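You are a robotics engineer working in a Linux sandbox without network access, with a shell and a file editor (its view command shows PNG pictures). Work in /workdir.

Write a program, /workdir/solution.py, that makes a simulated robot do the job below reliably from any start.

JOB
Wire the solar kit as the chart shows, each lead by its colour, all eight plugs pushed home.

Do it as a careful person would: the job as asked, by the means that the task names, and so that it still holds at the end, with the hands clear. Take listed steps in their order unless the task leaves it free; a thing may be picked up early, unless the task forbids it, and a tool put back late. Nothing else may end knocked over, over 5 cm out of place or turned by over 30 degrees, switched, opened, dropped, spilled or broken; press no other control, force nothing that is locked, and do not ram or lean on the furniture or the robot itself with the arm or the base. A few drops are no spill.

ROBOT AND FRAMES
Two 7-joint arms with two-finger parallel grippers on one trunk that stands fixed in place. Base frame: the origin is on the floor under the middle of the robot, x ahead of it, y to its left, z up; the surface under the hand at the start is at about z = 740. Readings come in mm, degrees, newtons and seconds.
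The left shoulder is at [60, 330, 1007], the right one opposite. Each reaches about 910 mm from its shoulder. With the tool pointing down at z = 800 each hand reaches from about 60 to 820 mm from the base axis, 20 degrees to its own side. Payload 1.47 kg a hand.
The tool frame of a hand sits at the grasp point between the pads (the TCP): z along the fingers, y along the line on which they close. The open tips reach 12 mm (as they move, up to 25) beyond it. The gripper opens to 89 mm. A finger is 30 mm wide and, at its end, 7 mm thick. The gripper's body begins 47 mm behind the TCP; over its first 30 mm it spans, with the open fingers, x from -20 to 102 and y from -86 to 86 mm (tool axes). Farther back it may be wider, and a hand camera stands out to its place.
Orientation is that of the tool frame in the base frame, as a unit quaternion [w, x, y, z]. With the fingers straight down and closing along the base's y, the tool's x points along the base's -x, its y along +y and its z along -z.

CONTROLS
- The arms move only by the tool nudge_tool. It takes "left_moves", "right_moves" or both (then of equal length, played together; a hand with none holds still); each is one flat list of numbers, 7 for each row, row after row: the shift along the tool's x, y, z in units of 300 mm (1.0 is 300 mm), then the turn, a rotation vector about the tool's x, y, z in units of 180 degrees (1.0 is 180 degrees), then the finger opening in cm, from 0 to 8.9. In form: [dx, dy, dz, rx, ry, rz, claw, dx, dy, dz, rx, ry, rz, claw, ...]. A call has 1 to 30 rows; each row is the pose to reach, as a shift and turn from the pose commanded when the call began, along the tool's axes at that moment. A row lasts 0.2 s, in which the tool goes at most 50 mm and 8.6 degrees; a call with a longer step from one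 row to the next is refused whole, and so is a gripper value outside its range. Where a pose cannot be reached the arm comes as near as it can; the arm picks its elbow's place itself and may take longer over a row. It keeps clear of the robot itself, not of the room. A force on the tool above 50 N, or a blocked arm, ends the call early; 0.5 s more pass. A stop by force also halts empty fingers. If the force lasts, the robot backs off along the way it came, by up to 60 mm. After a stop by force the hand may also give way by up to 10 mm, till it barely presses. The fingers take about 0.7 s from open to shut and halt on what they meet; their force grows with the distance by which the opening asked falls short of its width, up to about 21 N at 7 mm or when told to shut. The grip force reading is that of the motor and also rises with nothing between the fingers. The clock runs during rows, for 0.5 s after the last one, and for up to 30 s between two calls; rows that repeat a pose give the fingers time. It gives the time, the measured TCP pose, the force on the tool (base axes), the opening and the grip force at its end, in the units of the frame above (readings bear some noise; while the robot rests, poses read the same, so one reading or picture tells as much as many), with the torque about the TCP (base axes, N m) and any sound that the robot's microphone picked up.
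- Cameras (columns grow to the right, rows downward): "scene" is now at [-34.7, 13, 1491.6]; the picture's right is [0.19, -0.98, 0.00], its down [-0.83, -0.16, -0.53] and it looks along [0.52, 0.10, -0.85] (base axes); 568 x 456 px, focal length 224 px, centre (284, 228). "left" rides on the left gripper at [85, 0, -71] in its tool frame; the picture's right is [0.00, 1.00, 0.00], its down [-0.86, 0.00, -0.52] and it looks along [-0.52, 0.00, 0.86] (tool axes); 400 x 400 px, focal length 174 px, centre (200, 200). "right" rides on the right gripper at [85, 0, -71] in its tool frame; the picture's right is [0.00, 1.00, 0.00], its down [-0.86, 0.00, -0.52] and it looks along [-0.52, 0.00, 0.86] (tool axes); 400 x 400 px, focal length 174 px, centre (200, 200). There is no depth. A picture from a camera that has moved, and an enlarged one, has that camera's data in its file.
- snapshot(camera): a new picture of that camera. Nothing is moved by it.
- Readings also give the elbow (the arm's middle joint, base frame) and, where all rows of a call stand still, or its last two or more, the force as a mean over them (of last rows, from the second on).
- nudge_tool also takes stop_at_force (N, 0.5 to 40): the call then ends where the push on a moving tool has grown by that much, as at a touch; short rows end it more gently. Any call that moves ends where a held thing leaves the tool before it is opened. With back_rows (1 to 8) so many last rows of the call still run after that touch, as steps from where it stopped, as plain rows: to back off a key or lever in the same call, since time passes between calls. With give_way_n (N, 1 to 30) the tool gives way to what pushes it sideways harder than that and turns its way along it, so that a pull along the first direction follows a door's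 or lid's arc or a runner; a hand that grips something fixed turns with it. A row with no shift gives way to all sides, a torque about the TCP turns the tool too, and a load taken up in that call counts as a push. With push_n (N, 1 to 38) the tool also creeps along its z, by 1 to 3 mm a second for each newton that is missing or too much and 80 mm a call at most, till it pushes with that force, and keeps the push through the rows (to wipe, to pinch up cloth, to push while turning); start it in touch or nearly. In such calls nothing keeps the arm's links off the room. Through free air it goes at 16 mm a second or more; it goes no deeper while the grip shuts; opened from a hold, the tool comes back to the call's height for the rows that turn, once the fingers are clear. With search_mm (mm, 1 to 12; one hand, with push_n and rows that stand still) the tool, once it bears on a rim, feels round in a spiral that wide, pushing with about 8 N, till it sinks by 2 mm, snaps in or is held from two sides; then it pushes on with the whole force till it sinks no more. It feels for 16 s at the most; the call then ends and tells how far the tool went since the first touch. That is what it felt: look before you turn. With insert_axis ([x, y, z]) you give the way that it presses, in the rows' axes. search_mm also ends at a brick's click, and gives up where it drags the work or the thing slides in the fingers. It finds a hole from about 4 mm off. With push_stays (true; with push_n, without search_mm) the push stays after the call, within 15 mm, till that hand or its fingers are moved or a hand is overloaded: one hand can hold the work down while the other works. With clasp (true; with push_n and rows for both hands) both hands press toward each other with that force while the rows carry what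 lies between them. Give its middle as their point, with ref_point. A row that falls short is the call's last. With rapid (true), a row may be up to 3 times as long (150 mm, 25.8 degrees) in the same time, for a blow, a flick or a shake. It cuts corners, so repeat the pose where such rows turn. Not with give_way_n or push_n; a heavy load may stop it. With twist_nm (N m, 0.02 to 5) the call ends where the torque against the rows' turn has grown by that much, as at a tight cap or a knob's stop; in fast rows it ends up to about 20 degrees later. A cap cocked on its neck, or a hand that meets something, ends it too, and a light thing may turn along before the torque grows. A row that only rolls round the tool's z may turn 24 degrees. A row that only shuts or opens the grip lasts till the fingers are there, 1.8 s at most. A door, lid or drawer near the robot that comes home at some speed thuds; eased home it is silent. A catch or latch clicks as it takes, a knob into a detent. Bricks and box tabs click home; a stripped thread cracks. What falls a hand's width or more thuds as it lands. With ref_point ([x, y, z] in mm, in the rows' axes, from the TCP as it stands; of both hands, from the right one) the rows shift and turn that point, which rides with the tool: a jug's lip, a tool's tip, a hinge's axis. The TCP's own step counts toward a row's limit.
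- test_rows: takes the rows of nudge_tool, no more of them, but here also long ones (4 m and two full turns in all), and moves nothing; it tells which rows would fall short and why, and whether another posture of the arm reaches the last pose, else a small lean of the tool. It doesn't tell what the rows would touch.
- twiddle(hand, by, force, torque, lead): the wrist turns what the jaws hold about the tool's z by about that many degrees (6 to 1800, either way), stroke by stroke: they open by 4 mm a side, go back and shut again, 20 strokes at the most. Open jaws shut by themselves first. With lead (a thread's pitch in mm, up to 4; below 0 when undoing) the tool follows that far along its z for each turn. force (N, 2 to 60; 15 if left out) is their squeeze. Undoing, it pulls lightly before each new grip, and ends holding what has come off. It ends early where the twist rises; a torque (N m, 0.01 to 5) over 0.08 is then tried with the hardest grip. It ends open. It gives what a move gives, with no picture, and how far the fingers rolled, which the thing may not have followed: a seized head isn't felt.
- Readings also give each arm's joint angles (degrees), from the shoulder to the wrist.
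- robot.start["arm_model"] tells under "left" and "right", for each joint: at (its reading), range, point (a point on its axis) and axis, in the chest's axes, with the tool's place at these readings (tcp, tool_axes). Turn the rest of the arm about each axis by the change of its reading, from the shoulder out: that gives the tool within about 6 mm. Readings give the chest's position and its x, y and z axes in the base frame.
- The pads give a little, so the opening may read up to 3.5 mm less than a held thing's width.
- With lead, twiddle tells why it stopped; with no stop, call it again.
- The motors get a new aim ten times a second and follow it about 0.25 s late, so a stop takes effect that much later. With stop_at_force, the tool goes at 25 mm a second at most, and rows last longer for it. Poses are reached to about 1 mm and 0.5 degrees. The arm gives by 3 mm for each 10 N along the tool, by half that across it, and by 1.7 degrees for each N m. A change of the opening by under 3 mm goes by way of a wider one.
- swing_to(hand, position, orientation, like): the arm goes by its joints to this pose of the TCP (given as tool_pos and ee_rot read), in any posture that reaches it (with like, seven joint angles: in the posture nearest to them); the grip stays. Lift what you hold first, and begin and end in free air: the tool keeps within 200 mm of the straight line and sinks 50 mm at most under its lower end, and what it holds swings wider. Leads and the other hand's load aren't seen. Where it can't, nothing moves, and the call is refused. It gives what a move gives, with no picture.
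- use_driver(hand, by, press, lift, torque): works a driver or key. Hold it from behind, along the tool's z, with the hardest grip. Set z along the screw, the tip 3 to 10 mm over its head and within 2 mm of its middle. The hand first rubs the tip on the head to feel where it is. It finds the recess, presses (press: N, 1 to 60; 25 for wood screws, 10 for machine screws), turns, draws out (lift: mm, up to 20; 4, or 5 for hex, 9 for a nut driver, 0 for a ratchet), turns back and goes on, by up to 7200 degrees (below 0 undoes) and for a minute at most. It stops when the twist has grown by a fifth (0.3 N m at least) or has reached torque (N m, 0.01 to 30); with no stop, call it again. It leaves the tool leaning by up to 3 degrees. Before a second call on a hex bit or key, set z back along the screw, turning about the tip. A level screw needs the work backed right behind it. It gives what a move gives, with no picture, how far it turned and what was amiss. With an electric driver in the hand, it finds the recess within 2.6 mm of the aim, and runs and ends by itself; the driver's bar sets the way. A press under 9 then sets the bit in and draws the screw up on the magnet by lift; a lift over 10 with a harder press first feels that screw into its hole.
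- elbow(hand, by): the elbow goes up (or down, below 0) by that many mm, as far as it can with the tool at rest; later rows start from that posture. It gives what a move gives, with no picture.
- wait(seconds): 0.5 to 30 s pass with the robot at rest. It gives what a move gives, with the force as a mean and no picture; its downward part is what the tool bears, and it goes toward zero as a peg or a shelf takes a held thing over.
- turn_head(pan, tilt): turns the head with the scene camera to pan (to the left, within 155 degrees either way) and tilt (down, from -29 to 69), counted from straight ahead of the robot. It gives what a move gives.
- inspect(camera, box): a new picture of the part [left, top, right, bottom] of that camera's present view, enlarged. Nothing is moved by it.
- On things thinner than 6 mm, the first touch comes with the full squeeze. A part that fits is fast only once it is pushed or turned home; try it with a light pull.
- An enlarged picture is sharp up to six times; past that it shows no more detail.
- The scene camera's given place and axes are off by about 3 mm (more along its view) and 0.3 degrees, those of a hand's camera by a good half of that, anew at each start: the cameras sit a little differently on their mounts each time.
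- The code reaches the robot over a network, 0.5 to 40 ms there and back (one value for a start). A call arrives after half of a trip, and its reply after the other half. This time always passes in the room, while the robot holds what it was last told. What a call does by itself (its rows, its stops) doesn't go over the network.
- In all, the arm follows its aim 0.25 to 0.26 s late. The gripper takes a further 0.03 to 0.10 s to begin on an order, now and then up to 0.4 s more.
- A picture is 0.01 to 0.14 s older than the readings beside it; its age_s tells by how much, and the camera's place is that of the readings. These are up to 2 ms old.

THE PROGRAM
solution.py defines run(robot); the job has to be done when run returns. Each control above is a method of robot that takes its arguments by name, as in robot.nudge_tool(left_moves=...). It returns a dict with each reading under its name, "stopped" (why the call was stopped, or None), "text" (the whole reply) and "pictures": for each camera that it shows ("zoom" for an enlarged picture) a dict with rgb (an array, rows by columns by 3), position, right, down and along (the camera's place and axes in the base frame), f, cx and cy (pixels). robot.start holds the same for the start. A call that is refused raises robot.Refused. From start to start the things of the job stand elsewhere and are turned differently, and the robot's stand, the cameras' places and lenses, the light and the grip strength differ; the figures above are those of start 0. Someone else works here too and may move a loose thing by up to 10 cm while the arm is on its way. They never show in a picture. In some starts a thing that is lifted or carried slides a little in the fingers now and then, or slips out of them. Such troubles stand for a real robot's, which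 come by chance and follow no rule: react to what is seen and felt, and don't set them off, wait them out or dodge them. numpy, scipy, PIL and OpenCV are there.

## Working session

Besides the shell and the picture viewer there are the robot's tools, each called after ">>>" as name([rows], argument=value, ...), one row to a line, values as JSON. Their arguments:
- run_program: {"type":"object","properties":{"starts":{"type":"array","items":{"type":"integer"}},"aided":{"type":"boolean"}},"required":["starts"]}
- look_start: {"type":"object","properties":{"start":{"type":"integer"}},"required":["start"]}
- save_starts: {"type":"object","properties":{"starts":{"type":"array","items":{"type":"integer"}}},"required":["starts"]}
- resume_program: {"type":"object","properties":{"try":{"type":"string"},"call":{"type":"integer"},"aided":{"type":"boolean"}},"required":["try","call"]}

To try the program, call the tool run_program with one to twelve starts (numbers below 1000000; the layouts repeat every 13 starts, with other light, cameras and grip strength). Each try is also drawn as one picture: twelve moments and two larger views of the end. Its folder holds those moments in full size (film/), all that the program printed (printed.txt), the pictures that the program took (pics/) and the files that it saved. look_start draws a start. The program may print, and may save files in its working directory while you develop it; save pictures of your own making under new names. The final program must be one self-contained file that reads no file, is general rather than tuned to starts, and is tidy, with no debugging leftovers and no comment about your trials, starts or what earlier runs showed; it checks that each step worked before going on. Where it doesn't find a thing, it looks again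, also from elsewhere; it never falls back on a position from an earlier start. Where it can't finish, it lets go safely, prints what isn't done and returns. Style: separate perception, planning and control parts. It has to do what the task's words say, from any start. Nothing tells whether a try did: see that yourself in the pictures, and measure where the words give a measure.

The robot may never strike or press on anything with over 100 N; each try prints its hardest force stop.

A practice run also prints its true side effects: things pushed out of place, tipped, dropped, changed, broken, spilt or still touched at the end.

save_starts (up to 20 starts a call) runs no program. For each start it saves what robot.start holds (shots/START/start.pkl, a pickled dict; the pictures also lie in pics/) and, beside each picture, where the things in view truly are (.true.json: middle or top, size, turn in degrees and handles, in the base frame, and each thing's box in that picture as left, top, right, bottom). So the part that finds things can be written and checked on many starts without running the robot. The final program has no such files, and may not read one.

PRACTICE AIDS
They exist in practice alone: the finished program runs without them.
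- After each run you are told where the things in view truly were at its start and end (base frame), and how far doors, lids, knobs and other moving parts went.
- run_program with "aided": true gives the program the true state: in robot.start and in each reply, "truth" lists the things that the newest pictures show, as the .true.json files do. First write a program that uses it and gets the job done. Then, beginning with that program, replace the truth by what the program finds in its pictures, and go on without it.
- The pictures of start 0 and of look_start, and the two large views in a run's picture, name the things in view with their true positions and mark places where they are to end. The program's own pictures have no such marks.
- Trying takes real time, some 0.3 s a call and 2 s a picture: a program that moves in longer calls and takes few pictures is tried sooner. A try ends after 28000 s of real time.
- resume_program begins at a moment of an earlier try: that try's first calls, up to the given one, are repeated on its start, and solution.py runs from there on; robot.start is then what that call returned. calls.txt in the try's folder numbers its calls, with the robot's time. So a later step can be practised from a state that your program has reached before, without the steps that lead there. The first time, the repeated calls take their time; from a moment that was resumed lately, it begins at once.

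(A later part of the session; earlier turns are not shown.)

```bash
cd /workdir/dev; cat p3_control.py
```

```text
# ======================================================================================
# Control
# ======================================================================================

ROW_SECONDS = 0.2
ROWS_PER_CALL = 30
MOST_ROW_TURN = 8.0
STEADYING_ROWS = 3
TRAVEL_SPEED = 225.0
CARRY_SPEED = 125.0
OPEN, SHUT = 22.0, 0.0
PLUG_WIDTHS = (2 * PLUG_RADIUS - 3.6, 2 * PLUG_RADIUS + 1.2)
CABLE_WIDTHS = (0.3, 6.0)
STOP_FORCE = 13.0
MOST_PUSH = 18.0

PARK_PLACES = {"left": (330.0, 430.0, 1020.0), "right": (330.0, -400.0, 1020.0)}
PARK_POSTURE = [55, -60, -45, 133, -40, 98, -155]


class Rig:
    """The robot with its newest readings."""

    def __init__(self, robot):
        self.robot = robot
        self.readings = dict(robot.start)

    def call(self, control, **arguments):
        try:
            reply = getattr(self.robot, control)(**arguments)
        except self.robot.Refused as refusal:
            raise Setback(f"{control} was refused: {refusal}") from refusal
        self.readings.update(reply)
        return reply

    def snapshot(self, camera):
        return View(self.call("snapshot", camera=camera)["pictures"][camera])

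    def zoom(self, camera, whole, points):
        """An enlarged view of the part of a camera's whole view that holds these points."""
        pixels = whole.project(np.asarray(points))
        low = np.clip(np.floor(pixels.min(axis=0)), 0, whole.size - 20)
        high = np.clip(np.ceil(pixels.max(axis=0)), low + 20, whole.size)
        box = [int(value) for value in (*low, *high)]
        return View(self.call("inspect", camera=camera, box=box)["pictures"]["zoom"])


class Hand:
    """One arm. `goal` is the pose last commanded, from which the rows of a move count."""

    def __init__(self, rig, side):
        self.rig, self.side = rig, side
        self.goal, self.opening = self.pose, min(self.width, 89.0)
        self.park_joints, self.parked = None, False
        self.camera = View(rig.readings["pictures"][side])
        self.camera_eye = self.pose.to_tool(self.camera.eye)
        self.camera_axes = self.camera.axes @ self.pose.rotation

    def reading(self, name):
        return np.array(self.rig.readings[f"{self.side}_{name}"], float)

    @property
    def pose(self):
        rotation = Rotation.from_quat(np.roll(self.reading("ee_rot"), -1))
        return Pose(self.reading("tool_pos"), rotation.as_matrix())

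    @property
    def force(self):
        return self.reading("ft_force")

    @property
    def width(self):
        return float(self.reading("width"))

    def look(self, point, radius):
        """An enlarged view, from this hand's camera, of what is within a radius of a point."""
        self.camera.eye = self.pose.to_base(self.camera_eye)
        self.camera.axes = self.camera_axes @ self.pose.rotation.T
        across = radius * self.camera.axes[:2]
        return self.rig.zoom(self.side, self.camera, point + np.vstack([across, -across]))

    def rows(self, poses):
        rows = [(*self.goal.to_tool(pose.position) / 300, *self.goal.turn_to(pose) / 180,
                 self.opening / 10) for pose in poses]
        return {f"{self.side}_moves": np.ravel(rows).tolist()}

    def can_follow(self, route):
        try:
            return "fall short" not in self.rig.call("test_rows", **self.rows(route))["text"]
        except Setback:
            return False

    def move(self, *route, speed=TRAVEL_SPEED, rest=0, touch=None):
        """Follows a route and rests for some rows at its end; returns the last reply's text.

        With `touch` (N) the move ends without complaint where it meets that force.
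        """
        poses, last = [], self.goal
        for pose in route:
            count = max(np.linalg.norm(pose.position - last.position) / (speed * ROW_SECONDS),
                        np.linalg.norm(last.turn_to(pose)) / MOST_ROW_TURN, 1)
            shares = np.linspace(0, 1, int(np.ceil(count)) + 1)[1:]
            poses += [last.toward(pose, share) for share in shares]
            last = pose
        poses += [last] * rest
        options = {"stop_at_force": touch} if touch else {}
        self.parked = False
        for first in range(0, len(poses), ROWS_PER_CALL):
            part = poses[first:first + ROWS_PER_CALL]
            reply = self.rig.call("nudge_tool", **self.rows(part), **options)
            self.goal = part[-1]
            if reply["stopped"] or "out of reach" in reply["text"]:
                self.goal = self.pose
                if touch and reply["stopped"]:
                    break
                raise Setback(f"the {self.side} hand stopped: {reply['stopped'] or 'out of reach'}")
        return reply["text"]

    def shift(self, vector, **options):
        return self.move(self.goal.moved(vector), **options)

    def settle(self, pose, tolerance=0.6):
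        """Takes out what the arm's measured position still differs from a pose nearby."""
        for _ in range(3):
            error = pose.position - self.pose.position
            if np.linalg.norm(error) < tolerance or self.force[2] > 3.5:
                return
            self.move(Pose(self.goal.position + error, pose.rotation), speed=30, rest=1)

    def lower(self, pose):
        """Goes the last short way down to a pose, and gives up at anything that is in the way."""
        near = pose.moved(2.5 * UP)
        self.move(Pose(self.goal.position + near.position - self.pose.position, pose.rotation),
                  touch=4)
        if self.pose.position[2] > near.position[2] + 2.5 or self.force[2] > 4:
            raise Setback("something is under the fingers")
        self.settle(pose)

    def set_fingers(self, opening):
        self.opening = opening
        self.move(self.goal, rest=1)

    def grip(self, least, most):
        self.set_fingers(SHUT)
        if not least < self.width < most:
            raise Setback(f"the fingers closed to {self.width:.1f} mm")

    def relax(self):
        """Lets go of the force that the arm is bent by."""
        self.move(self.pose, speed=15, rest=1)

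    def park(self):
        """Goes up and aside, out of the head camera's way, into the same posture each time."""
        if self.parked:
            return
        place = Pose(np.array(PARK_PLACES[self.side]), attitude(heading(0), 0))
        if self.park_joints is not None:
            self.opening = OPEN
            rise = np.clip(BENCH_Z + 130 - self.goal.position[2], 0, None)
            with suppress(Setback):
                self.move(self.goal.moved(rise * UP - 0.2 * rise * heading(0)), place)
        if (self.park_joints is None
                or np.abs(self.reading("joint angles") - self.park_joints).max() > 10):
            self.rig.call("swing_to", hand=self.side, position=place.position.tolist(),
                          orientation=[0, 0, 1, 0], like=PARK_POSTURE)
            self.goal, self.park_joints = self.pose, self.reading("joint angles")
        self.parked = True


def push_in(hand, held, mouth, inward, slide=2.5):
    """Feeds a held plug into a socket in small steps, up to its stop; True if it has snapped in.

    The arm bends under the push, so each step steers the tip back onto the socket's axis. The
    push also ends when the plug must have slid in the fingers by `slide`.
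    """
    left, snapped = left_of(inward), False
    for _ in range(30):
        miss = mouth - hand.pose.to_base(held.at(PLUG_TIP))
        depth, push = -miss @ inward, -hand.force @ inward
        if depth > PIN_LENGTH + slide or push > (STOP_FORCE if snapped else MOST_PUSH):
            break
        aside = 0.1 * hand.force @ left if depth > 2.5 else 0.7 * miss @ left
        rise = 0.7 * miss[2] + (0.3 if push > 2 else 0)
        if "snap" in hand.shift(1.5 * inward + aside * left + rise * UP, rest=1):
            hand.shift(1.0 * inward, rest=1)
            snapped = True
    return snapped


def pin_is_caught(hand, inward):
    """Whether the held plug's pin resists a small sideways move either way."""
    left, forces = left_of(inward), []
    for step in (2, -4, 2):
        hand.shift(step * left, rest=2)
        forces.append(hand.force @ left)
    return forces[1] - forces[0] > 4


# ======================================================================================
# The job
# ======================================================================================

HEAD_AIMS = ((7, 50), (7, 42), (0, 57), (30, 48), (-20, 48), (60, 45), (-50, 45))
MOST_ROUNDS = 50
MOST_SLIDE = 2.0
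GOOD_GAP, MOST_GAP = 0.7, 1.4


class Wiring:
    """The steps of the job, and what is known about the kit."""

    def __init__(self, robot):
        self.rig = Rig(robot)
        self.hands = {side: Hand(self.rig, side) for side in SIDES}
        self.head = self.kit = self.bench = None
        self.close_sightings, self.phantoms = [], []
        self.attempts = []

    def park(self):
        for hand in self.hands.values():
            hand.park()

    # ---- Looking ----

    def head_zoom(self, kit, distances, lefts, heights):
        corners = [kit.place(*corner) for corner in product(distances, lefts, heights)]
        return self.rig.zoom("scene", self.head, corners)

    def study_kit(self):
        """Finds the sockets and gives each the colour that the chart asks for."""
        for (pan, tilt), extra in product(HEAD_AIMS, (0, 80)):
            self.rig.call("turn_head", pan=pan, tilt=tilt)
            self.head = self.rig.snapshot("scene")
            kit = find_kit(self.head)
            if kit is None:
                continue
            views = [self.head_zoom(kit, [0], lefts, (0, 110))
                     for lefts in ((-120, 300 + extra), (-370 - extra, 40))]
            kit = find_kit(views[0]) or kit
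            kit.sockets = find_sockets(views, kit)
            chart = self.head_zoom(kit, [-170], (-330 - extra, 170 + extra), (110, 430))
            colours = read_chart(chart, kit)
            if kit.sockets and colours:
                for socket in kit.sockets:
                    socket.colour = colours[socket.label]
                self.kit = kit
                return
        raise Setback("the sockets and the chart weren't found")

    def survey(self):
        """Maps the bench and sees which sockets are filled."""
        kit = self.kit
        views = [self.head_zoom(kit, (-40, 340), lefts, [0])
                 for lefts in ((-480, -140), (-160, 200), (180, 520))]
        self.bench = Bench(views, kit.place(175, 20, 0), kit.inward, (1000, 350))
        for socket in kit.sockets:
            socket.filled = shows_plug(views, socket.seated_plug(kit.inward))

    def tasks(self):
        """The tasks on the mapped bench, corrected by what the hands have seen from nearby."""
        plugs = [plug for colour in COLOURS for plug in self.bench.plugs(colour)
                 if not any(plug.is_near(phantom, 10) for phantom in self.phantoms)]
        for plug, sighting in product(plugs, self.close_sightings):
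            if plug.is_near(sighting, 15) and plug.axis @ sighting.axis < -0.9:
                plug.axis = -plug.axis
        return open_tasks(plugs, self.kit)

    def search(self):
        """Looks for lying plugs with the hands' cameras; returns the tasks first found."""
        kit, self.phantoms = self.kit, []
        for left, distance in product((0, 200, -220, 350, -400), (200, 290)):
            middle = kit.place(distance - 50, left, 0)
            hand = self.hands[hands_for(middle, kit)[0]]
            pose = finger_pose(middle + 190 * UP, kit.inward, lean=LEAN + 10)
            if hand.can_follow([pose]):
                hand.move(pose, rest=STEADYING_ROWS)
                self.bench = Bench([hand.look(middle, 190)], middle, kit.inward, (400, 300))
                hand.park()
                tasks = self.tasks()
                if tasks:
                    return tasks
        return []

    def locate(self, hand, socket):
        """An empty socket's mouth as this hand's camera sees it, from two or more sides."""
        views = []
        for left, height in ((50, 65), (-50, 65), (20, 90), (-25, 50)):
            if hand.side in socket.seen_by:
                break
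            hand.move(socket_viewpoint(socket, self.kit, left, height), rest=STEADYING_ROWS)
            views.append(hand.look(socket.position, 40))
            mouth = triangulate_socket(views, socket.position, self.kit.inward)
            if mouth is not None:
                socket.seen_by[hand.side] = mouth
        if hand.side not in socket.seen_by:
            raise Setback(f"socket {socket.label} isn't seen clearly")
        return socket.seen_by[hand.side]

    def look_closely(self, hand, guess, viewpoint, radius):
        """A hand's view of a lying plug, its map of the bench around it, and the plug there."""
        hand.move(hand.goal.toward(viewpoint, 0.6).moved(15 * UP), viewpoint, rest=STEADYING_ROWS)
        view = hand.look(guess.centre, radius)
        patch = Bench([view], guess.centre, self.kit.inward, (2.4 * radius, 2.4 * radius))
        for plug in patch.plugs(guess.colour):
            if plug.is_near(guess, 25):
                self.close_sightings = [plug]
                return view, patch, plug
        self.phantoms.append(guess)
        raise Setback(f"the {guess.colour} plug isn't where it was")

    def look_into(self, hand, socket):
        """The plug in a socket, and how far it is from home."""
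        seated = socket.seated_plug(self.kit.inward, hand.side)
        for left in (0, 30, -30):
            pose = socket_viewpoint(socket, self.kit, left, 40)
            rise = max(0, pose.position[2] - hand.goal.position[2])
            hand.move(hand.goal.moved(rise * UP), pose, rest=STEADYING_ROWS)
            found = measure_plugged_plug(seated, hand.look(seated.centre, 32))
            if found:
                return found
        raise Setback(f"the plug in socket {socket.label} isn't seen clearly")

    # ---- Plugging in ----

    def pick_up(self, hand, guess):
        """Measures a lying plug from two viewpoints and grips it; returns it in the tool frame."""
        viewpoint = hover_pose(grasp_pose(guess), self.kit)
        first, _, found = self.look_closely(hand, guess, viewpoint, 55)
        plug = measure_lying_plug(found, [first]) if found.axis @ guess.axis > 0.9 else None
        if plug is None:
            raise Setback(f"the {guess.colour} plug doesn't lie as it seemed to")
        hand.move(grasp_pose(plug).moved(20 * UP), speed=CARRY_SPEED, rest=STEADYING_ROWS)
        plug = measure_lying_plug(found, [first, hand.look(plug.centre, 32)])
        if plug is None:
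            raise Setback(f"the {guess.colour} plug has moved")
        if not clears_devices(grasp_pose(plug), self.kit):
            raise Setback(f"there is no room for the hand at the {guess.colour} plug")
        hand.lower(grasp_pose(plug))
        hand.grip(*PLUG_WIDTHS)
        return hand.pose.take(plug)

    def put_down(self, hand, task):
        """Lays the held plug on a clear spot nearby."""
        clear = hand.goal.moved(min(0, self.kit.distance(hand.goal.position) - 75) * self.kit.inward)
        pose = grasp_pose(free_spot(self.bench, task, self.kit, clear.position))
        high = Pose(at_height(clear.position, pose.position[2] + CARRY_HEIGHT), clear.rotation)
        hand.move(clear, high, pose.moved(CARRY_HEIGHT * UP), pose.moved(15 * UP), speed=CARRY_SPEED)
        hand.move(pose.moved(2 * UP), touch=3)

    def feed(self, hand, held, socket):
        """Carries the held plug to its socket and pushes it in; True if it has snapped."""
        inward, mouth = self.kit.inward, socket.seen_by[hand.side]
        route = carry_route(hand.goal, held, mouth, self.kit)
        hand.move(*route, speed=CARRY_SPEED, rest=STEADYING_ROWS)
        expected = hand.pose.carry(held)
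        seen = measure_held_plug(expected, hand.look(expected.centre, 30))
        if seen is None or abs(seen.at(PLUG_TIP) - expected.at(PLUG_TIP))[2] > MOST_SLIDE:
            raise Setback(f"the {held.colour} plug has slid in the fingers")
        held = hand.pose.take(seen)
        aim = aiming_pose(held, mouth - 3 * inward, inward)
        hand.move(aim, speed=40, rest=1)
        hand.settle(aim)
        snapped = push_in(hand, held, mouth, inward)
        hand.relax()
        if not snapped and not pin_is_caught(hand, inward):
            del socket.seen_by[hand.side]
            raise Setback(f"the {held.colour} plug missed socket {socket.label}")
        return snapped

    def plug_in(self, hand, task):
        """Takes a plug to its socket and pushes it home."""
        offset = at_height(self.locate(hand, task.socket) - task.socket.position, 0)
        held = self.pick_up(hand, Plug(task.plug.colour, task.plug.centre + offset, task.plug.axis))
        try:
            snapped = self.feed(hand, held, task.socket)
        except Setback:
            if hand.width > PLUG_RADIUS:
                self.put_down(hand, task)
            raise
        hand.set_fingers(OPEN)
        if not snapped:
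            self.secure(hand, task.socket)

    def secure(self, hand, socket):
        """Measures how deep a plug sits in its socket, and pushes it home from behind if need be.

        A plug that won't go home is pulled out, to be plugged in anew.
        """
        inward = self.kit.inward
        for pushes_left in (2, 1, 0):
            plug, gap = self.look_into(hand, socket)
            if gap < (GOOD_GAP if pushes_left == 2 else MOST_GAP):
                socket.checked = True
                return
            pose = sleeve_pose(plug).moved((0 if pushes_left else 20) * plug.axis)
            hand.move(pose.moved(20 * UP), speed=CARRY_SPEED)
            hand.lower(pose)
            hand.grip(1, PLUG_WIDTHS[1])
            if pushes_left:
                push_in(hand, hand.pose.take(plug), plug.at(PLUG_FRONT + gap), inward, slide=7)
                hand.relax()
                hand.set_fingers(OPEN)
        other = self.kit.other_socket(socket)
        self.put_down(hand, Task(plug, socket, other.seated_plug(inward), other))
        raise Setback(f"the plug wouldn't go home in socket {socket.label}")

    # ---- Making room ----

    def make_room(self, hand, task):
        """Lifts a plug onto a clear spot or, if it can't be got at, draws it back by its cable."""
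        kit = self.kit
        _, patch, plug = self.look_closely(hand, task.plug, overview_pose(task.plug, kit), 110)
        spot = free_spot(self.bench, task, kit, plug.centre)
        tows = towing_routes(patch, plug, kit)
        ways = [[(route, PLUG_WIDTHS) for route in shifting_routes(patch, plug, spot, kit)]]
        ways += [[(route, CABLE_WIDTHS) for route in tows[k:k + 6]] for k in range(0, len(tows), 6)]
        ways = [way for way in ways if way]
        skipped = (self.tries(task.plug, self.make_room) - 1) // 2 % max(len(ways), 1)
        for (grip, *route), widths in sum(ways[skipped:] + ways[:skipped], []):
            approach = [grip.moved(70 * UP), grip.moved(20 * UP)]
            if hand.can_follow([*approach, grip, *route]):
                hand.move(*approach)
                hand.lower(grip)
                hand.grip(*widths)
                hand.move(*route, touch=4)
                hand.set_fingers(OPEN)
                return
        raise Setback(f"the {hand.side} hand can't get at the {plug.colour} plug")

    # ---- Choosing the next step ----

    def tries(self, plug, step):
        """How often a step has been begun with a plug lying just here."""
        return sum(step == earlier and plug.is_near(place, 8) for earlier, place in self.attempts)

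    def next_step(self, tasks):
        """The hand, the step and the task to go on with; what has failed before comes later."""
        kit, options = self.kit, []
        for task, cost in zip(tasks, order_costs(tasks, kit)):
            grasp = grasp_pose(task.plug)
            if clears_devices(grasp, kit):
                cost_here = cost + (0 if can_grasp(self.bench, task.plug, kit) else 3.5)
                options.append((cost_here + self.tries(task.plug, self.plug_in), self.plug_in, task,
                                hands_for(task.socket.position, kit), plugging_route(task, kit)))
            tries = self.tries(task.plug, self.make_room)
            options.append((cost + 1.5 + 0.7 * tries, self.make_room, task,
                            hands_for(task.plug.centre, kit)[::-1 if tries % 2 else 1],
                            [overview_pose(task.plug, kit)]))
        for _, step, task, sides, route in sorted(options, key=lambda option: option[0]):
            for side in sides:
                if self.hands[side].can_follow(route):
                    return self.hands[side], step, task
        raise Setback("no loose plug can be reached")

    def work(self):
        """Looks at the bench and deals with one plug, or checks them all when none is left."""
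        self.survey()
        if all(socket.filled for socket in self.kit.sockets):
            for socket in self.unfinished():
                side = next(iter(socket.seen_by), hands_for(socket.position, self.kit)[0])
                self.use(self.hands[side], self.secure, socket)
            return
        tasks = self.tasks() or self.search()
        if not tasks:
            raise Setback("no loose plug is seen")
        hand, step, task = self.next_step(tasks)
        for socket in self.kit.sockets:
            socket.checked = False
        self.attempts.append((step, task.plug))
        self.use(hand, step, task)

    def use(self, hand, step, subject):
        """Does a step with one hand, the other out of its way; after a setback it lets go."""
        for other in self.hands.values():
            if other is not hand:
                other.park()
        hand.opening = OPEN
        if not attempt(step, hand, subject) and hand.width < OPEN - 2:
            hand.set_fingers(OPEN)

    def unfinished(self):
        return [socket for socket in self.kit.sockets if not (socket.filled and socket.checked)]


def attempt(step, *arguments):
    """Does a step; False, with the reason printed, if it didn't work out."""
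    try:
        step(*arguments)
    except Setback as setback:
        print(f"Setback: {setback}.")
        return False
    return True


def run(robot):
    wiring = Wiring(robot)
    attempt(wiring.park)
    if not attempt(wiring.study_kit):
        print("Not done: nothing is wired.")
        return
    for _ in range(MOST_ROUNDS):
        attempt(wiring.work)
        attempt(wiring.park)
        if not wiring.unfinished():
            print("All eight plugs are home.")
            return
    for socket in wiring.unfinished():
        print(f"Not done: no {socket.colour} plug is known to be home in socket {socket.label}.")
```

```bash
cd /workdir; cat dev/build.py dev/dbg.py dev/inj.py dev/lg.sh dev/sm.py
```

```text
import glob,sys,os
d=os.path.dirname(os.path.abspath(__file__))
s='\n\n\n'.join(open(f).read().strip('\n') for f in sorted(glob.glob(d+'/p[0-9]_*.py')))+'\n'
for x in sys.argv[1:]: s+=open(d+'/'+x+'.py').read()
compile(s,'solution.py','exec')
open(d+'/../solution.py','w').write(s)
print(len(s.split('\n')),'lines')


# ---- DEBUG ----
import functools as _ft, traceback as _tb, json as _json
np.set_printoptions(precision=1, suppress=True, linewidth=250)
_LOG = open('log.txt', 'w'); _N = [0]
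def _log(*a):
    _LOG.write(' '.join(str(x) for x in a) + '\n'); _LOG.flush()
def _fmt(v):
    if isinstance(v, Plug): return 'Plug(%s %s yaw %.1f pitch %.1f)' % (v.colour, v.centre, yaw_of(v.axis), np.degrees(np.arcsin(v.axis[2])))
    if isinstance(v, Task): return 'Task(%s -> %s)' % (_fmt(v.plug), v.socket.label)
    if isinstance(v, Socket): return 'Socket(%s %s %s)' % (v.label, v.position, v.seen_by)
    if isinstance(v, Hand): return v.side
    if isinstance(v, Pose): return 'Pose(%s)' % v.position
    if isinstance(v, (list, tuple)): return '[' + ', '.join(_fmt(x) for x in v) + ']'
    if isinstance(v, (float, np.floating)): return '%.3f' % v
    if isinstance(v, (np.ndarray, bool, np.bool_, int, str, type(None))): return str(v)
    return '.'
def _trace(f, enter=False):
    @_ft.wraps(f)
    def g(*a, **k):
        if enter: _log('>>', f.__name__, _fmt(a))
        try: r = f(*a, **k)
        except Setback as e:
            _log('!!', f.__name__, e); raise
        if not enter: _log('  =', f.__name__, _fmt(a), '->', _fmt(r))
        return r
    return g
for _n in 'fit_plug measure_lying_plug measure_held_plug measure_plugged_plug triangulate_socket free_spot push_in pin_is_caught'.split():
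    if _n != 'crowding' and _n != 'clears_devices': globals()[_n] = _trace(globals()[_n])
_can = can_grasp
def can_grasp(b, p, k):
    r = _can(b, p, k)
    if not r: _log('  = no room', _fmt(p), '%.3f %.3f %.3f' % (crowding(b, p.centre, p.axis, (-20, -4)), crowding(b, p.centre, p.axis, (-4, 12)), covering(b, p.centre, p.axis, p.colour, 6)))
    return r
_oc = order_costs
def order_costs(t, k):
    r = _oc(t, k); _log('  = order', ' '.join('%s:%.1f' % (x.socket.label, c) for x, c in zip(t, r))); return r
for _n in 'plug_in secure make_room put_down search work'.split():
    setattr(Wiring, _n, _trace(getattr(Wiring, _n), True))
_survey = Wiring.survey
def _s(self):
    _survey(self); _log('  filled', ' '.join(s.label for s in self.kit.sockets if s.filled))
Wiring.survey = _s
_call = Rig.call
def _c(self, control, **a):
    r = _call(self, control, **a); _N[0] += 1
    side = a.get('hand') or next((s for s in SIDES if s + '_moves' in a), None)
    if control == 'test_rows': _log('#%d test' % _N[0], side, r['text'][:200].replace('\n', ' '))
    elif side:
        extra = [l for l in r['text'].split('\n') if not l.startswith(('left_', 'right_', 'clock', 'chest', 'head')) and 'joints allow' not in l]
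        _log('#%d' % _N[0], control[:5], side[0], 't%.1f' % r['clock'], 'n%d' % (len(a.get(side + '_moves', [])) // 7), np.array(r[side + '_tool_pos']), 'F', np.array(r[side + '_ft_force']), 'w', r[side + '_width'], r[side + '_grasp_force'], 'J', np.round(r[side + '_joint angles']).astype(int), r['stopped'] or '', extra or '')
    else:
        _log('#%d' % _N[0], control, a.get('camera', ''))
        if r.get('truth'):
            _log('      truth', '; '.join('%s %s y%s t%s' % (t['name'][:1], t['centre'], t['yaw'] + 90, t.get('tilt')) for t in r['truth'] if 'plug' in t['name']))
    return r
Rig.call = _c
_run = run
def run(robot):
    try: _run(robot)
    except Exception:
        _log(_tb.format_exc()); raise
    print('clock', robot.wait(seconds=0.5)['clock'])


# ---- FAULT INJECTION (dev only) ----
import random as _r
_rng = _r.Random()
_F = {'weak': 0.3, 'drop': 0.2, 'slide': 0.2, 'repush': 0.5}
_feed = Wiring.feed
def _feed2(self, hand, held, socket):
    x = _rng.random()
    if x < _F['weak']:
        _log('INJECT weak'); hand.set_fingers(8.5)
    elif x < _F['weak'] + _F['drop']:
        route = carry_route(hand.goal, held, socket.seen_by[hand.side], self.kit)
        k = _rng.random()
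        _log('INJECT drop', k)
        hand.move(route[0], route[0].toward(route[1], min(1, 1.3 * k)), speed=CARRY_SPEED)
        hand.set_fingers(OPEN)
        raise Setback('injected drop')
    elif x < _F['weak'] + _F['drop'] + _F['slide']:
        d = np.array([_rng.uniform(-5, 5), 0, _rng.uniform(-4, 4)]); a = _rng.uniform(-10, 10)
        _log('INJECT slide', d, a)
        R = Rotation.from_euler('y', a, degrees=True).as_matrix()
        held = Plug(held.colour, held.centre + d, R @ held.axis)
    return _feed(self, hand, held, socket)
Wiring.feed = _feed2
_sec = Wiring.secure
def _sec2(self, hand, socket):
    global GOOD_GAP
    GOOD_GAP = -9 if _rng.random() < _F['repush'] else 0.7
    return _sec(self, hand, socket)
Wiring.secure = _sec2
_init = Wiring.__init__
def _init2(self, robot):
    _init(self, robot); _rng.seed(int(abs(robot.start['left_tool_pos'][0] * 1000 + robot.start['pictures']['scene']['rgb'].sum())))
Wiring.__init__ = _init2
#!/bin/bash
# lg.sh run from to : compact log between call numbers
awk -v a=$2 -v b=$3 '/^#/{n=substr($1,2)+0} n>=a&&n<=b' /workdir/runs/$1/log.txt | grep -v "^      truth\|fit_plug\|triangulate_socket \[\[\.\]" | sed 's/ J \[[^]]*\]//; s/Plug//g; s/  */ /g; s/\[\., \.\], \.//; s/\[\.\], \.//' | cut -c1-${4:-200}
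# summary of runs: steps and setbacks
import sys,re,glob
for run in sys.argv[1:]:
  for d in sorted(glob.glob(f'../runs/{run}*/'),key=lambda d:int(re.findall(r'\d+',d)[-1])):
    L=open(d+'log.txt').read().split('\n');out=[];n=0;t=0
    for l in L:
        g=re.match(r'#(\d+)',l)
        if g:
            n=g[1];h=re.search(r' t(\d+)\.',l)
            if h:t=h[1]
        g=re.match(r'>> (plug_in|make_room) \[\., (\w)\w+, Task\(Plug\((\w).*-> (\w)',l)
        if g: out.append(('' if g[1]=='plug_in' else 'MOVE%s:'%n)+g[3]+g[4])
        if l.startswith('!! ') and not l.startswith('!! put_down') and 'injected' not in l: out.append('[#%s %s]'%(n,l.split(' ',2)[2]))
        if l.startswith('  = push_in') and l.endswith('False'): out.append('[#%s nosnap]'%n)
        if l.startswith('INJECT'): out.append('<%s %s>'%(l.split()[1],n))
        if l.startswith('>> search'): out.append('SEARCH')
        if l.startswith('Traceback'): out.append('EXC')
    gaps=re.findall(r'= measure_plugged_plug .*, (\S+)\]$','\n'.join(L),re.M)
    print(d.split('/')[-2],'t'+str(t),' '.join(out),'| gaps',' '.join('%.1f'%float(g) for g in gaps))
```

```bash
cd /workdir/dev; python sm.py 011; cat heads.py sh2.py mod.py util.py; ls ../runs; ls ../runs/011_start4 ../runs/011_start4/film
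```

```text
011_start0 t669 w1 o3 <slide 59> [#81 nosnap] [#87 the orange plug missed socket 3] wB <slide 104> o3 <slide 140> [#144 the orange plug has slid in the fingers] o3 <drop 157> o3 <weak 174> [#191 nosnap] [#197 the orange plug missed socket 3] o3 <slide 216> oA <drop 253> oA <slide 271> [#290 nosnap] b2 <weak 329> [#348 nosnap] [#354 the blue plug missed socket 2] b2 <weak 371> [#389 nosnap] bC <drop 432> bC <slide 450> rS rP [#565 nosnap] [#584 nosnap] [#606 nosnap] [#630 nosnap] | gaps 1.0 -0.2 4.6 -0.4 -0.0 -0.2 -0.4 -0.5 -0.3 -0.4 -0.3 -0.3 -0.1 0.3 0.1 0.0
011_start1 t675 b2 <weak 22> o3 <weak 59> oA <weak 99> bC [#136 there is no room for the hand at the blue plug] w1 <slide 154> [#162 nosnap] [#168 the white plug missed socket 1] w1 <slide 186> [#190 the white plug has slid in the fingers] rP <drop 207> rP wB [#254 the right hand stopped: out of reach] bC [#264 there is no room for the hand at the blue plug] w1 <drop 277> MOVE286:bC bC <drop 308> bC [#321 there is no room for the hand at the blue plug] bC [#330 there is no room for the hand at the blue plug] MOVE335:bC bC MOVE386:wB wB rS [#444 there is no room for the hand at the red plug] rS [#453 there is no room for the hand at the red plug] MOVE458:w1 rS MOVE504:w1 w1 [#567 nosnap] [#583 nosnap] [#600 nosnap] [#620 nosnap] | gaps 0.2 0.6 0.8 -0.3 0.2 -0.2 0.0 -0.3 -0.4 -0.3 0.2 -0.3
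011_start2 t591 b2 <weak 23> o3 wB <drop 96> wB oA <weak 149> bC [#182 the blue plug doesn't lie as it seemed to] rS <weak 198> bC [#227 the blue plug doesn't lie as it seemed to] w1 [#248 the white plug has slid in the fingers] w1 <slide 263> [#267 the white plug has slid in the fingers] w1 <slide 282> [#286 the white plug has slid in the fingers] w1 <slide 300> [#304 the white plug has slid in the fingers] w1 <drop 319> w1 <weak 336> MOVE362:bC bC <weak 386> MOVE416:rP rP [#485 nosnap] [#506 nosnap] [#526 nosnap] [#548 nosnap] | gaps 0.1 0.0 -0.2 -0.4 -0.4 0.7 -0.0 -0.4 0.0 -0.4 0.1 -0.5
011_start3 t853 wB <weak 24> b2 bC w1 <drop 142> rS <slide 164> rP <slide 200> [#204 the red plug has slid in the fingers] rP <slide 217> oA <slide 257> [#275 nosnap] [#281 the orange plug missed socket A] oA <slide 298> [#302 the orange plug has slid in the fingers] oA <weak 317> MOVE344:w1 MOVE360:w1 MOVE375:w1 MOVE390:w1 MOVE407:w1 MOVE424:w1 MOVE441:o3 o3 <drop 469> MOVE479:o3 o3 <drop 503> MOVE512:o3 MOVE527:w1 MOVE543:w1 w1 <slide 568> MOVE597:o3 [#599 the right hand can't get at the orange plug] MOVE604:b2 [#606 the left hand can't get at the blue plug] MOVE611:o3 [#613 the left hand can't get at the orange plug] MOVE618:b2 [#620 the right hand can't get at the blue plug] MOVE625:o3 [#627 the right hand can't get at the orange plug] MOVE632:b2 [#634 the left hand can't get at the blue plug] MOVE639:o3 [#641 the left hand can't get at the orange plug] MOVE646:b2 [#648 the right hand can't get at the blue plug] MOVE653:o3 [#655 the right hand can't get at the orange plug] MOVE660:b2 [#662 the left hand can't get at the blue plug] MOVE667:o3 [#669 the left hand can't get at the orange plug] MOVE674:b2 [#676 the right hand can't get at the blue plug] MOVE681:o3 [#683 the right hand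 can't get at the orange plug] MOVE688:b2 [#690 the left hand can't get at the blue plug] MOVE695:o3 [#697 the left hand can't get at the orange plug] MOVE702:b2 [#704 the right hand can't get at the blue plug] MOVE709:o3 [#711 the right hand can't get at the orange plug] MOVE716:o3 [#718 the left hand can't get at the orange plug] MOVE723:b2 [#725 the left hand can't get at the blue plug] MOVE730:b2 [#732 the right hand can't get at the blue plug] MOVE737:o3 [#739 the right hand can't get at the orange plug] MOVE744:b2 [#746 the left hand can't get at the blue plug] MOVE751:o3 [#753 the left hand can't get at the orange plug] MOVE758:b2 [#760 the right hand can't get at the blue plug] MOVE765:o3 [#767 the right hand can't get at the orange plug] MOVE772:b2 [#774 the left hand can't get at the blue plug] | gaps 
011_start4 t610 o3 oA bC <slide 100> wB <slide 139> rP rS <weak 213> [#230 nosnap] MOVE260:b2 [#270 the left hand stopped: out of reach] b2 MOVE316:w1 [#318 the left hand can't get at the white plug] MOVE323:w1 [#325 the right hand can't get at the white plug] MOVE330:w1 [#332 the left hand can't get at the white plug] MOVE337:w1 [#339 the right hand can't get at the white plug] MOVE344:w1 [#346 the left hand can't get at the white plug] MOVE351:w1 [#353 the right hand can't get at the white plug] MOVE358:w1 [#360 the left hand can't get at the white plug] MOVE365:w1 [#367 the right hand can't get at the white plug] MOVE372:w1 [#374 the left hand can't get at the white plug] MOVE379:w1 [#381 the right hand can't get at the white plug] MOVE386:w1 [#388 the left hand can't get at the white plug] MOVE393:w1 [#395 the right hand can't get at the white plug] MOVE400:w1 [#402 the left hand can't get at the white plug] MOVE407:w1 [#409 the right hand can't get at the white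 plug] MOVE414:w1 [#416 the left hand can't get at the white plug] MOVE421:w1 [#423 the right hand can't get at the white plug] MOVE428:w1 [#430 the left hand can't get at the white plug] MOVE435:w1 [#437 the right hand can't get at the white plug] MOVE442:w1 [#444 the left hand can't get at the white plug] MOVE449:w1 [#451 the right hand can't get at the white plug] MOVE456:w1 [#458 the left hand can't get at the white plug] MOVE463:w1 [#465 the right hand can't get at the white plug] MOVE470:w1 [#472 the left hand can't get at the white plug] MOVE477:w1 [#479 the right hand can't get at the white plug] MOVE484:w1 [#486 the left hand can't get at the white plug] MOVE491:w1 [#493 the right hand can't get at the white plug] MOVE498:w1 [#500 the left hand can't get at the white plug] MOVE505:w1 [#507 the right hand can't get at the white plug] MOVE512:w1 [#514 the left hand can't get at the white plug] MOVE519:w1 [#521 the right hand can't get at the white plug] MOVE526:w1 [#528 the left hand can't get at the white plug] MOVE533:w1 [#535 the right hand can't get at the white plug] MOVE540:w1 [#542 the left hand can't get at the white plug] MOVE547:w1 [#549 the right hand can't get at the white plug] MOVE554:w1 [#556 the left hand can't get at the white plug] MOVE561:w1 [#563 the right hand can't get at the white plug] MOVE568:w1 [#570 the left hand can't get at the white plug] MOVE575:w1 [#577 the right hand can't get at the white plug] MOVE582:w1 [#584 the left hand can't get at the white plug] MOVE589:w1 [#591 the right hand can't get at the white plug] MOVE596:w1 [#598 the left hand can't get at the white plug] MOVE603:w1 [#605 the right hand can't get at the white plug] | gaps 5.1 0.4
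011_start5 t612 b2 <drop 23> b2 o3 <drop 80> o3 <drop 96> bC wB oA rS <drop 235> rP rS <drop 290> o3 MOVE336:w1 w1 [#358 the white plug doesn't lie as it seemed to] MOVE364:rS [#369 something is under the fingers] w1 <slide 384> MOVE412:rS rS <weak 438> [#481 nosnap] [#500 nosnap] [#519 nosnap] [#543 nosnap] [#568 nosnap] | gaps 0.1 0.2 -0.1 -0.0 -0.2 -0.3 -0.3 0.2 0.1 -0.2 0.1 -0.2 -0.3
011_start7 t698 rP rS w1 b2 <slide 138> [#142 the blue plug has slid in the fingers] b2 <slide 157> [#161 the blue plug has slid in the fingers] b2 o3 o3 <weak 245> [#260 nosnap] [#266 the orange plug missed socket 3] bC <weak 286> [#306 nosnap] [#312 the blue plug missed socket C] bC oA [#362 the left hand stopped: out of reach] wB <slide 380> [#384 the white plug has slid in the fingers] wB <weak 397> [#414 nosnap] MOVE443:oA MOVE462:oA [#465 the left hand can't get at the orange plug] MOVE470:oA [#474 the left hand can't get at the orange plug] MOVE479:oA MOVE494:oA [#498 the left hand can't get at the orange plug] MOVE503:oA MOVE517:oA oA [#584 nosnap] [#603 nosnap] [#634 nosnap] | gaps 4.2 0.2 -0.1 -0.0 -0.2 -0.2 -0.3 0.0 0.2 -0.3 0.1 -0.2 -0.3
011_start8 t534 o3 oA <drop 60> oA <weak 78> wB <drop 116> w1 <drop 138> w1 rP rS <slide 232> MOVE259:b2 b2 <weak 287> MOVE312:wB wB <slide 338> MOVE367:bC bC [#432 nosnap] [#450 nosnap] [#472 nosnap] [#489 nosnap] | gaps 0.0 0.2 0.2 0.2 0.1 -0.3 -0.2 0.1 -0.2 -0.1 0.4 -0.1
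011_start9 t483 bC oA w1 wB <slide 135> rS rP <weak 214> o3 b2 <drop 291> MOVE301:b2 b2 <weak 325> [#367 nosnap] [#385 nosnap] [#412 nosnap] [#431 nosnap] [#451 nosnap] [#470 nosnap] | gaps 0.0 0.1 -0.1 -0.1 0.2 -0.5 -0.2 -0.2 -0.2 0.1 0.9 0.0 0.1 0.2
011_start10 t799 w1 <drop 24> o3 <drop 46> oA bC <slide 105> [#122 nosnap] w1 <drop 159> wB <weak 180> rP <weak 220> rS <weak 259> b2 <slide 302> MOVE329:w1 [#331 the left hand can't get at the white plug] MOVE336:w1 [#338 the right hand can't get at the white plug] MOVE343:o3 MOVE360:o3 [#365 something is under the fingers] MOVE371:b2 [#376 something is under the fingers] MOVE382:o3 [#387 something is under the fingers] MOVE393:w1 w1 MOVE445:b2 [#450 something is under the fingers] MOVE455:b2 MOVE472:o3 [#477 something is under the fingers] MOVE482:b2 [#487 something is under the fingers] MOVE493:o3 [#498 something is under the fingers] MOVE504:b2 [#509 something is under the fingers] MOVE515:o3 [#522 the fingers closed to 6.7 mm] MOVE529:b2 o3 <weak 552> MOVE581:b2 b2 [#646 nosnap] [#665 nosnap] [#689 nosnap] [#709 nosnap] [#729 nosnap] | gaps 3.6 -0.2 1.3 0.1 -0.1 -0.1 0.1 -0.4 -0.4 -0.3 -0.3 0.7 0.1 2.3 -0.2
import sys,re
from util import *
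run=sys.argv[1];a,b=int(sys.argv[2]),int(sys.argv[3]);m=picmap(run);L=open(f'../runs/{run}/log.txt').read().split('\n');ims=[];FX=640 if int(run.split('start')[1])%13 in (1,7) else 540
for i,l in enumerate(L):
    g=re.match(r'#(\d+) inspect scene',l)
    if g and a<=int(g[1])<=b and L[i-1].startswith('>> work'):
        import mod
        k=int(g[1]);B=mod.Sheet([mod.V(m[k+j]) for j in range(3)],np.array([FX+60,560,745.]),np.array([0,-1.,0]),np.array([-1.,0,0]),(960,400),1.6)
        im=B.rgb.astype(np.uint8)[:,:,::-1].copy()
        nx=next((x for x in L[i:] if x.startswith('>> ')),'')
        t=re.search(r'>> (\w+) \[\., (\w+), Task\(Plug\((\w+).*-> (\w+)',nx)
        cv2.putText(im,g[1]+' '+(' '.join(t.groups()) if t else ''),(4,18),0,0.6,(0,255,255),2);ims.append(im)
sheet(ims,'../v.png',3,bgr=True)
import sys
from util import *
ims=[];S=int(sys.argv[2])
for a in sys.argv[3:]:
    if '_' in a: run=a;continue
    im=cv2.imread(picmap(run)[int(a)])
    im=cv2.resize(im,(int(im.shape[1]*S/im.shape[0]),S),interpolation=cv2.INTER_AREA if S<im.shape[0] else cv2.INTER_CUBIC)
    cv2.putText(im,run[-2:]+' #'+a,(4,18),0,0.6,(0,255,255),2);ims.append(im)
sheet(ims,'../v.png',int(sys.argv[1]),bgr=True)
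import glob as _g,os as _o
_d=_o.path.dirname(_o.path.abspath(__file__))
for _f in sorted(_g.glob(_d+'/p[0-9]_*.py')): exec(compile(open(_f).read(),_f,'exec'))
from util import load,sheet,glob,json,picmap
np.set_printoptions(precision=1,suppress=True,linewidth=200)
def V(p): return View(load(p))
PAL=np.array([(255,0,0),(255,255,255),(0,80,255),(255,160,0),(0,70,40),(60,60,60)],np.uint8)
import json,cv2,numpy as np,glob
def load(p):
    p=p.replace('.png','').replace('.json','')
    d=json.load(open(p+'.json'))
    d={k:(np.array(v,float) if isinstance(v,list) else v) for k,v in d.items()}
    d['rgb']=cv2.imread(p+'.png')[:,:,::-1].copy()
    return d
def ray(c,u,v):
    d=c['along']+(u-c['cx'])/c['f']*c['right']+(v-c['cy'])/c['f']*c['down']
    return d/np.linalg.norm(d)
def onz(c,u,v,z):
    d=ray(c,u,v); return c['position']+d*(z-c['position'][2])/d[2]
def onx(c,u,v,x):
    d=ray(c,u,v); return c['position']+d*(x-c['position'][0])/d[0]
def proj(c,p):
    q=np.asarray(p,float)-c['position']; z=q@c['along']
    return np.stack([c['cx']+c['f']*(q@c['right'])/z,c['cy']+c['f']*(q@c['down'])/z],-1)
def tri(obs):
    A=np.zeros((3,3));b=np.zeros(3)
    for c,u,v in obs:
        d=ray(c,u,v);M=np.eye(3)-np.outer(d,d);A+=M;b+=M@c['position']
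    p=np.linalg.solve(A,b)
    return p,[np.linalg.norm(np.cross(p-c['position'],ray(c,u,v))) for c,u,v in obs]
def sheet(ims,out,cols=4,size=None,bgr=False):
    ims=[cv2.imread(i) if isinstance(i,str) else (i if bgr else i[:,:,::-1]) for i in ims]
    if size: ims=[cv2.resize(i,(int(i.shape[1]*size/i.shape[0]),size),interpolation=cv2.INTER_AREA) for i in ims]
    H=max(i.shape[0] for i in ims);W=max(i.shape[1] for i in ims)
    rows=-(-len(ims)//cols)
    g=np.zeros((rows*H,cols*W,3),np.uint8)
    for k,i in enumerate(ims):
        r,c=divmod(k,cols); g[r*H:r*H+i.shape[0],c*W:c*W+i.shape[1]]=i
    cv2.imwrite(out,g)
def picmap(run):
    import re
    ns=[int(m) for m in re.findall(r'^#(\d+) (?:inspect|snapshot)',open(f'/workdir/runs/{run}/log.txt').read(),re.M)]
    fs=sorted([f for f in glob.glob(f'/workdir/runs/{run}/pics/*.png') if '/000_' not in f],key=lambda f:int(f.split('/')[-1].split('_')[0]))
    return dict(zip(ns,fs))
002_start0
003_start0
004_start0
005_start0
006_start0
007_start0
008_start14
008_start15
008_start16
008_start17
008_start18
008_start19
008_start20
008_start21
008_start22
008_start23
008_start24
008_start25
009_start14
009_start17
010_start14
010_start15
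010_start16
010_start17
010_start18
010_start19
010_start20
010_start21
010_start22
010_start23
010_start24
010_start25
011_start0
011_start1
011_start10
011_start2
011_start3
011_start4
011_start5
011_start7
011_start8
011_start9
../runs/011_start4:
calls.txt
film
film.png
log.txt
pics
printed.txt
solution.py

../runs/011_start4/film:
00_0s.png
01_23s.png
02_61s.png
03_85s.png
04_110s.png
05_142s.png
06_199s.png
07_247s.png
08_307s.png
09_382s.png
10_531s.png
11_612s.png
```

View /workdir/start0/pics/000_scene.png

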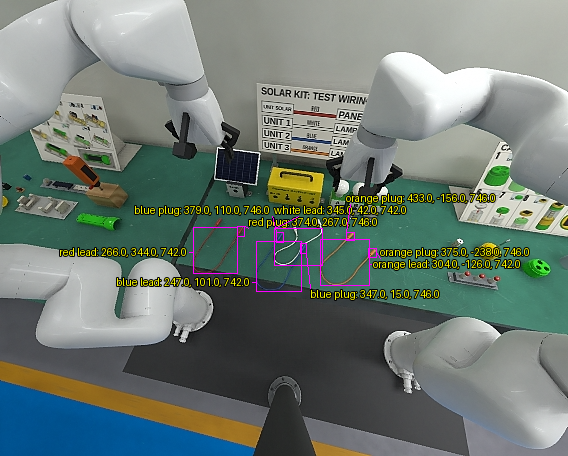

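```bash
cd /workdir/dev; python heads.py 011_start4 0 330
```

```text
(no output)
```

View /workdir/v.png

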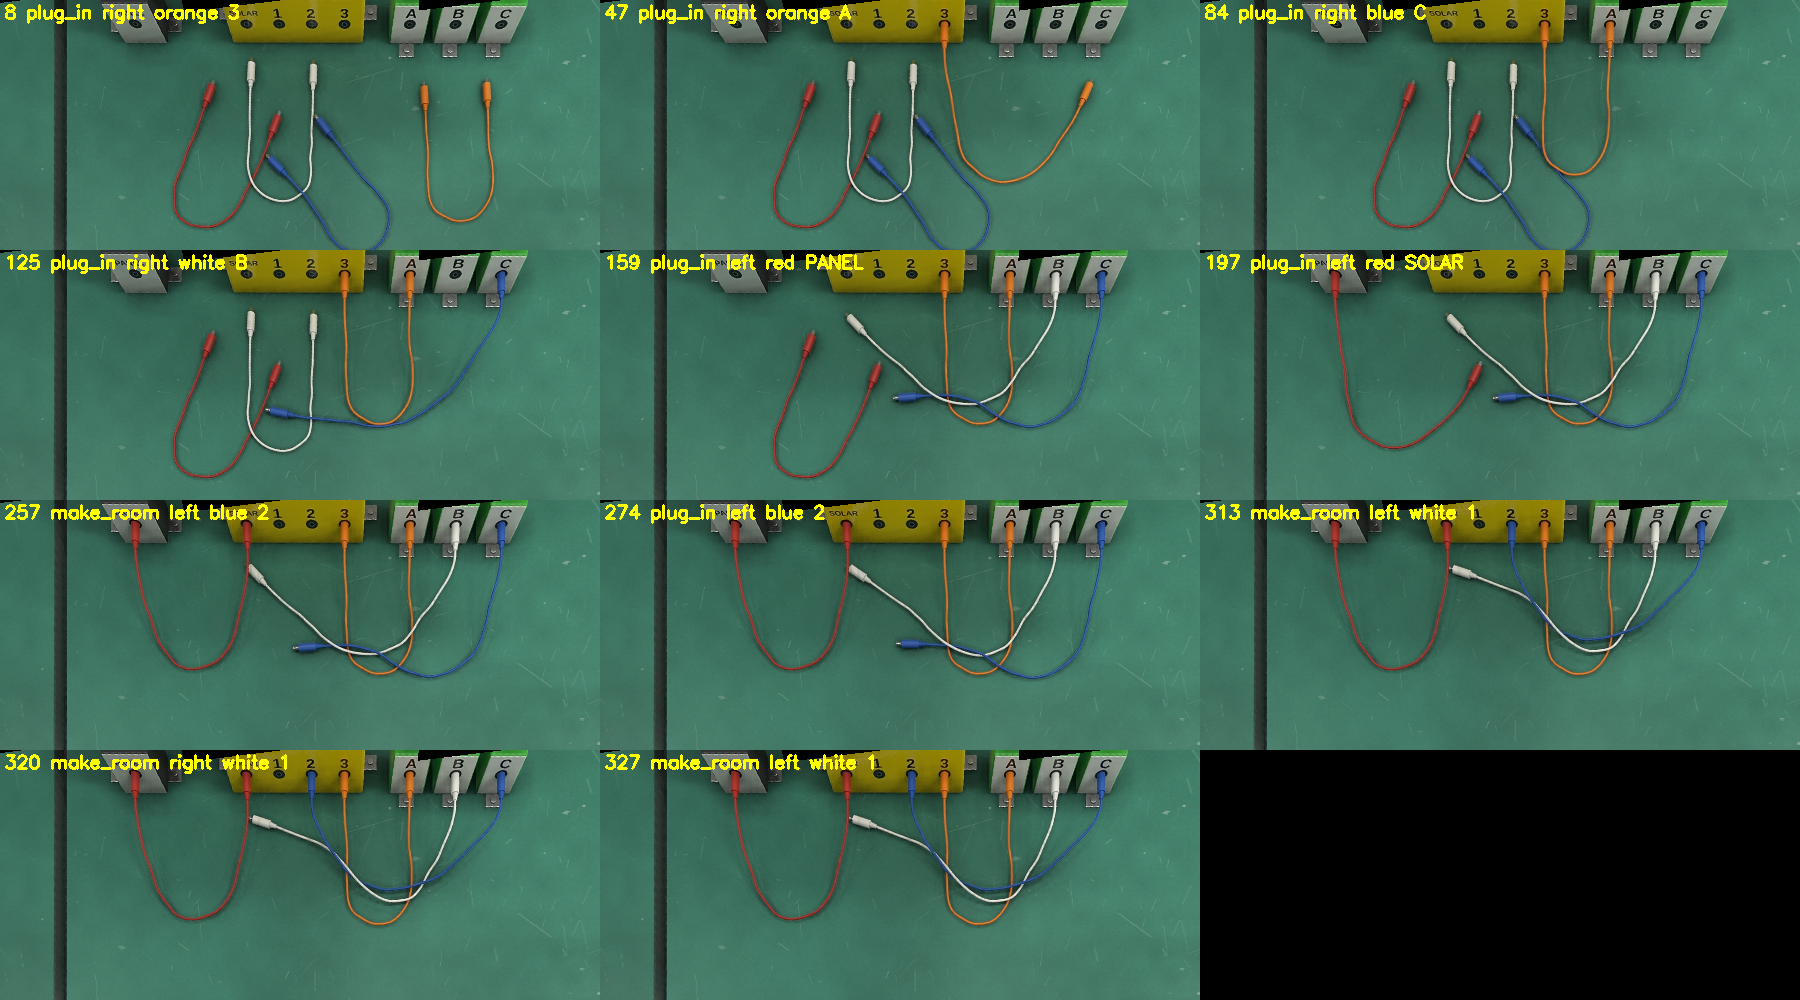

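```bash
cd /workdir/dev; python heads.py 011_start3 310 610
```

```text
(no output)
```

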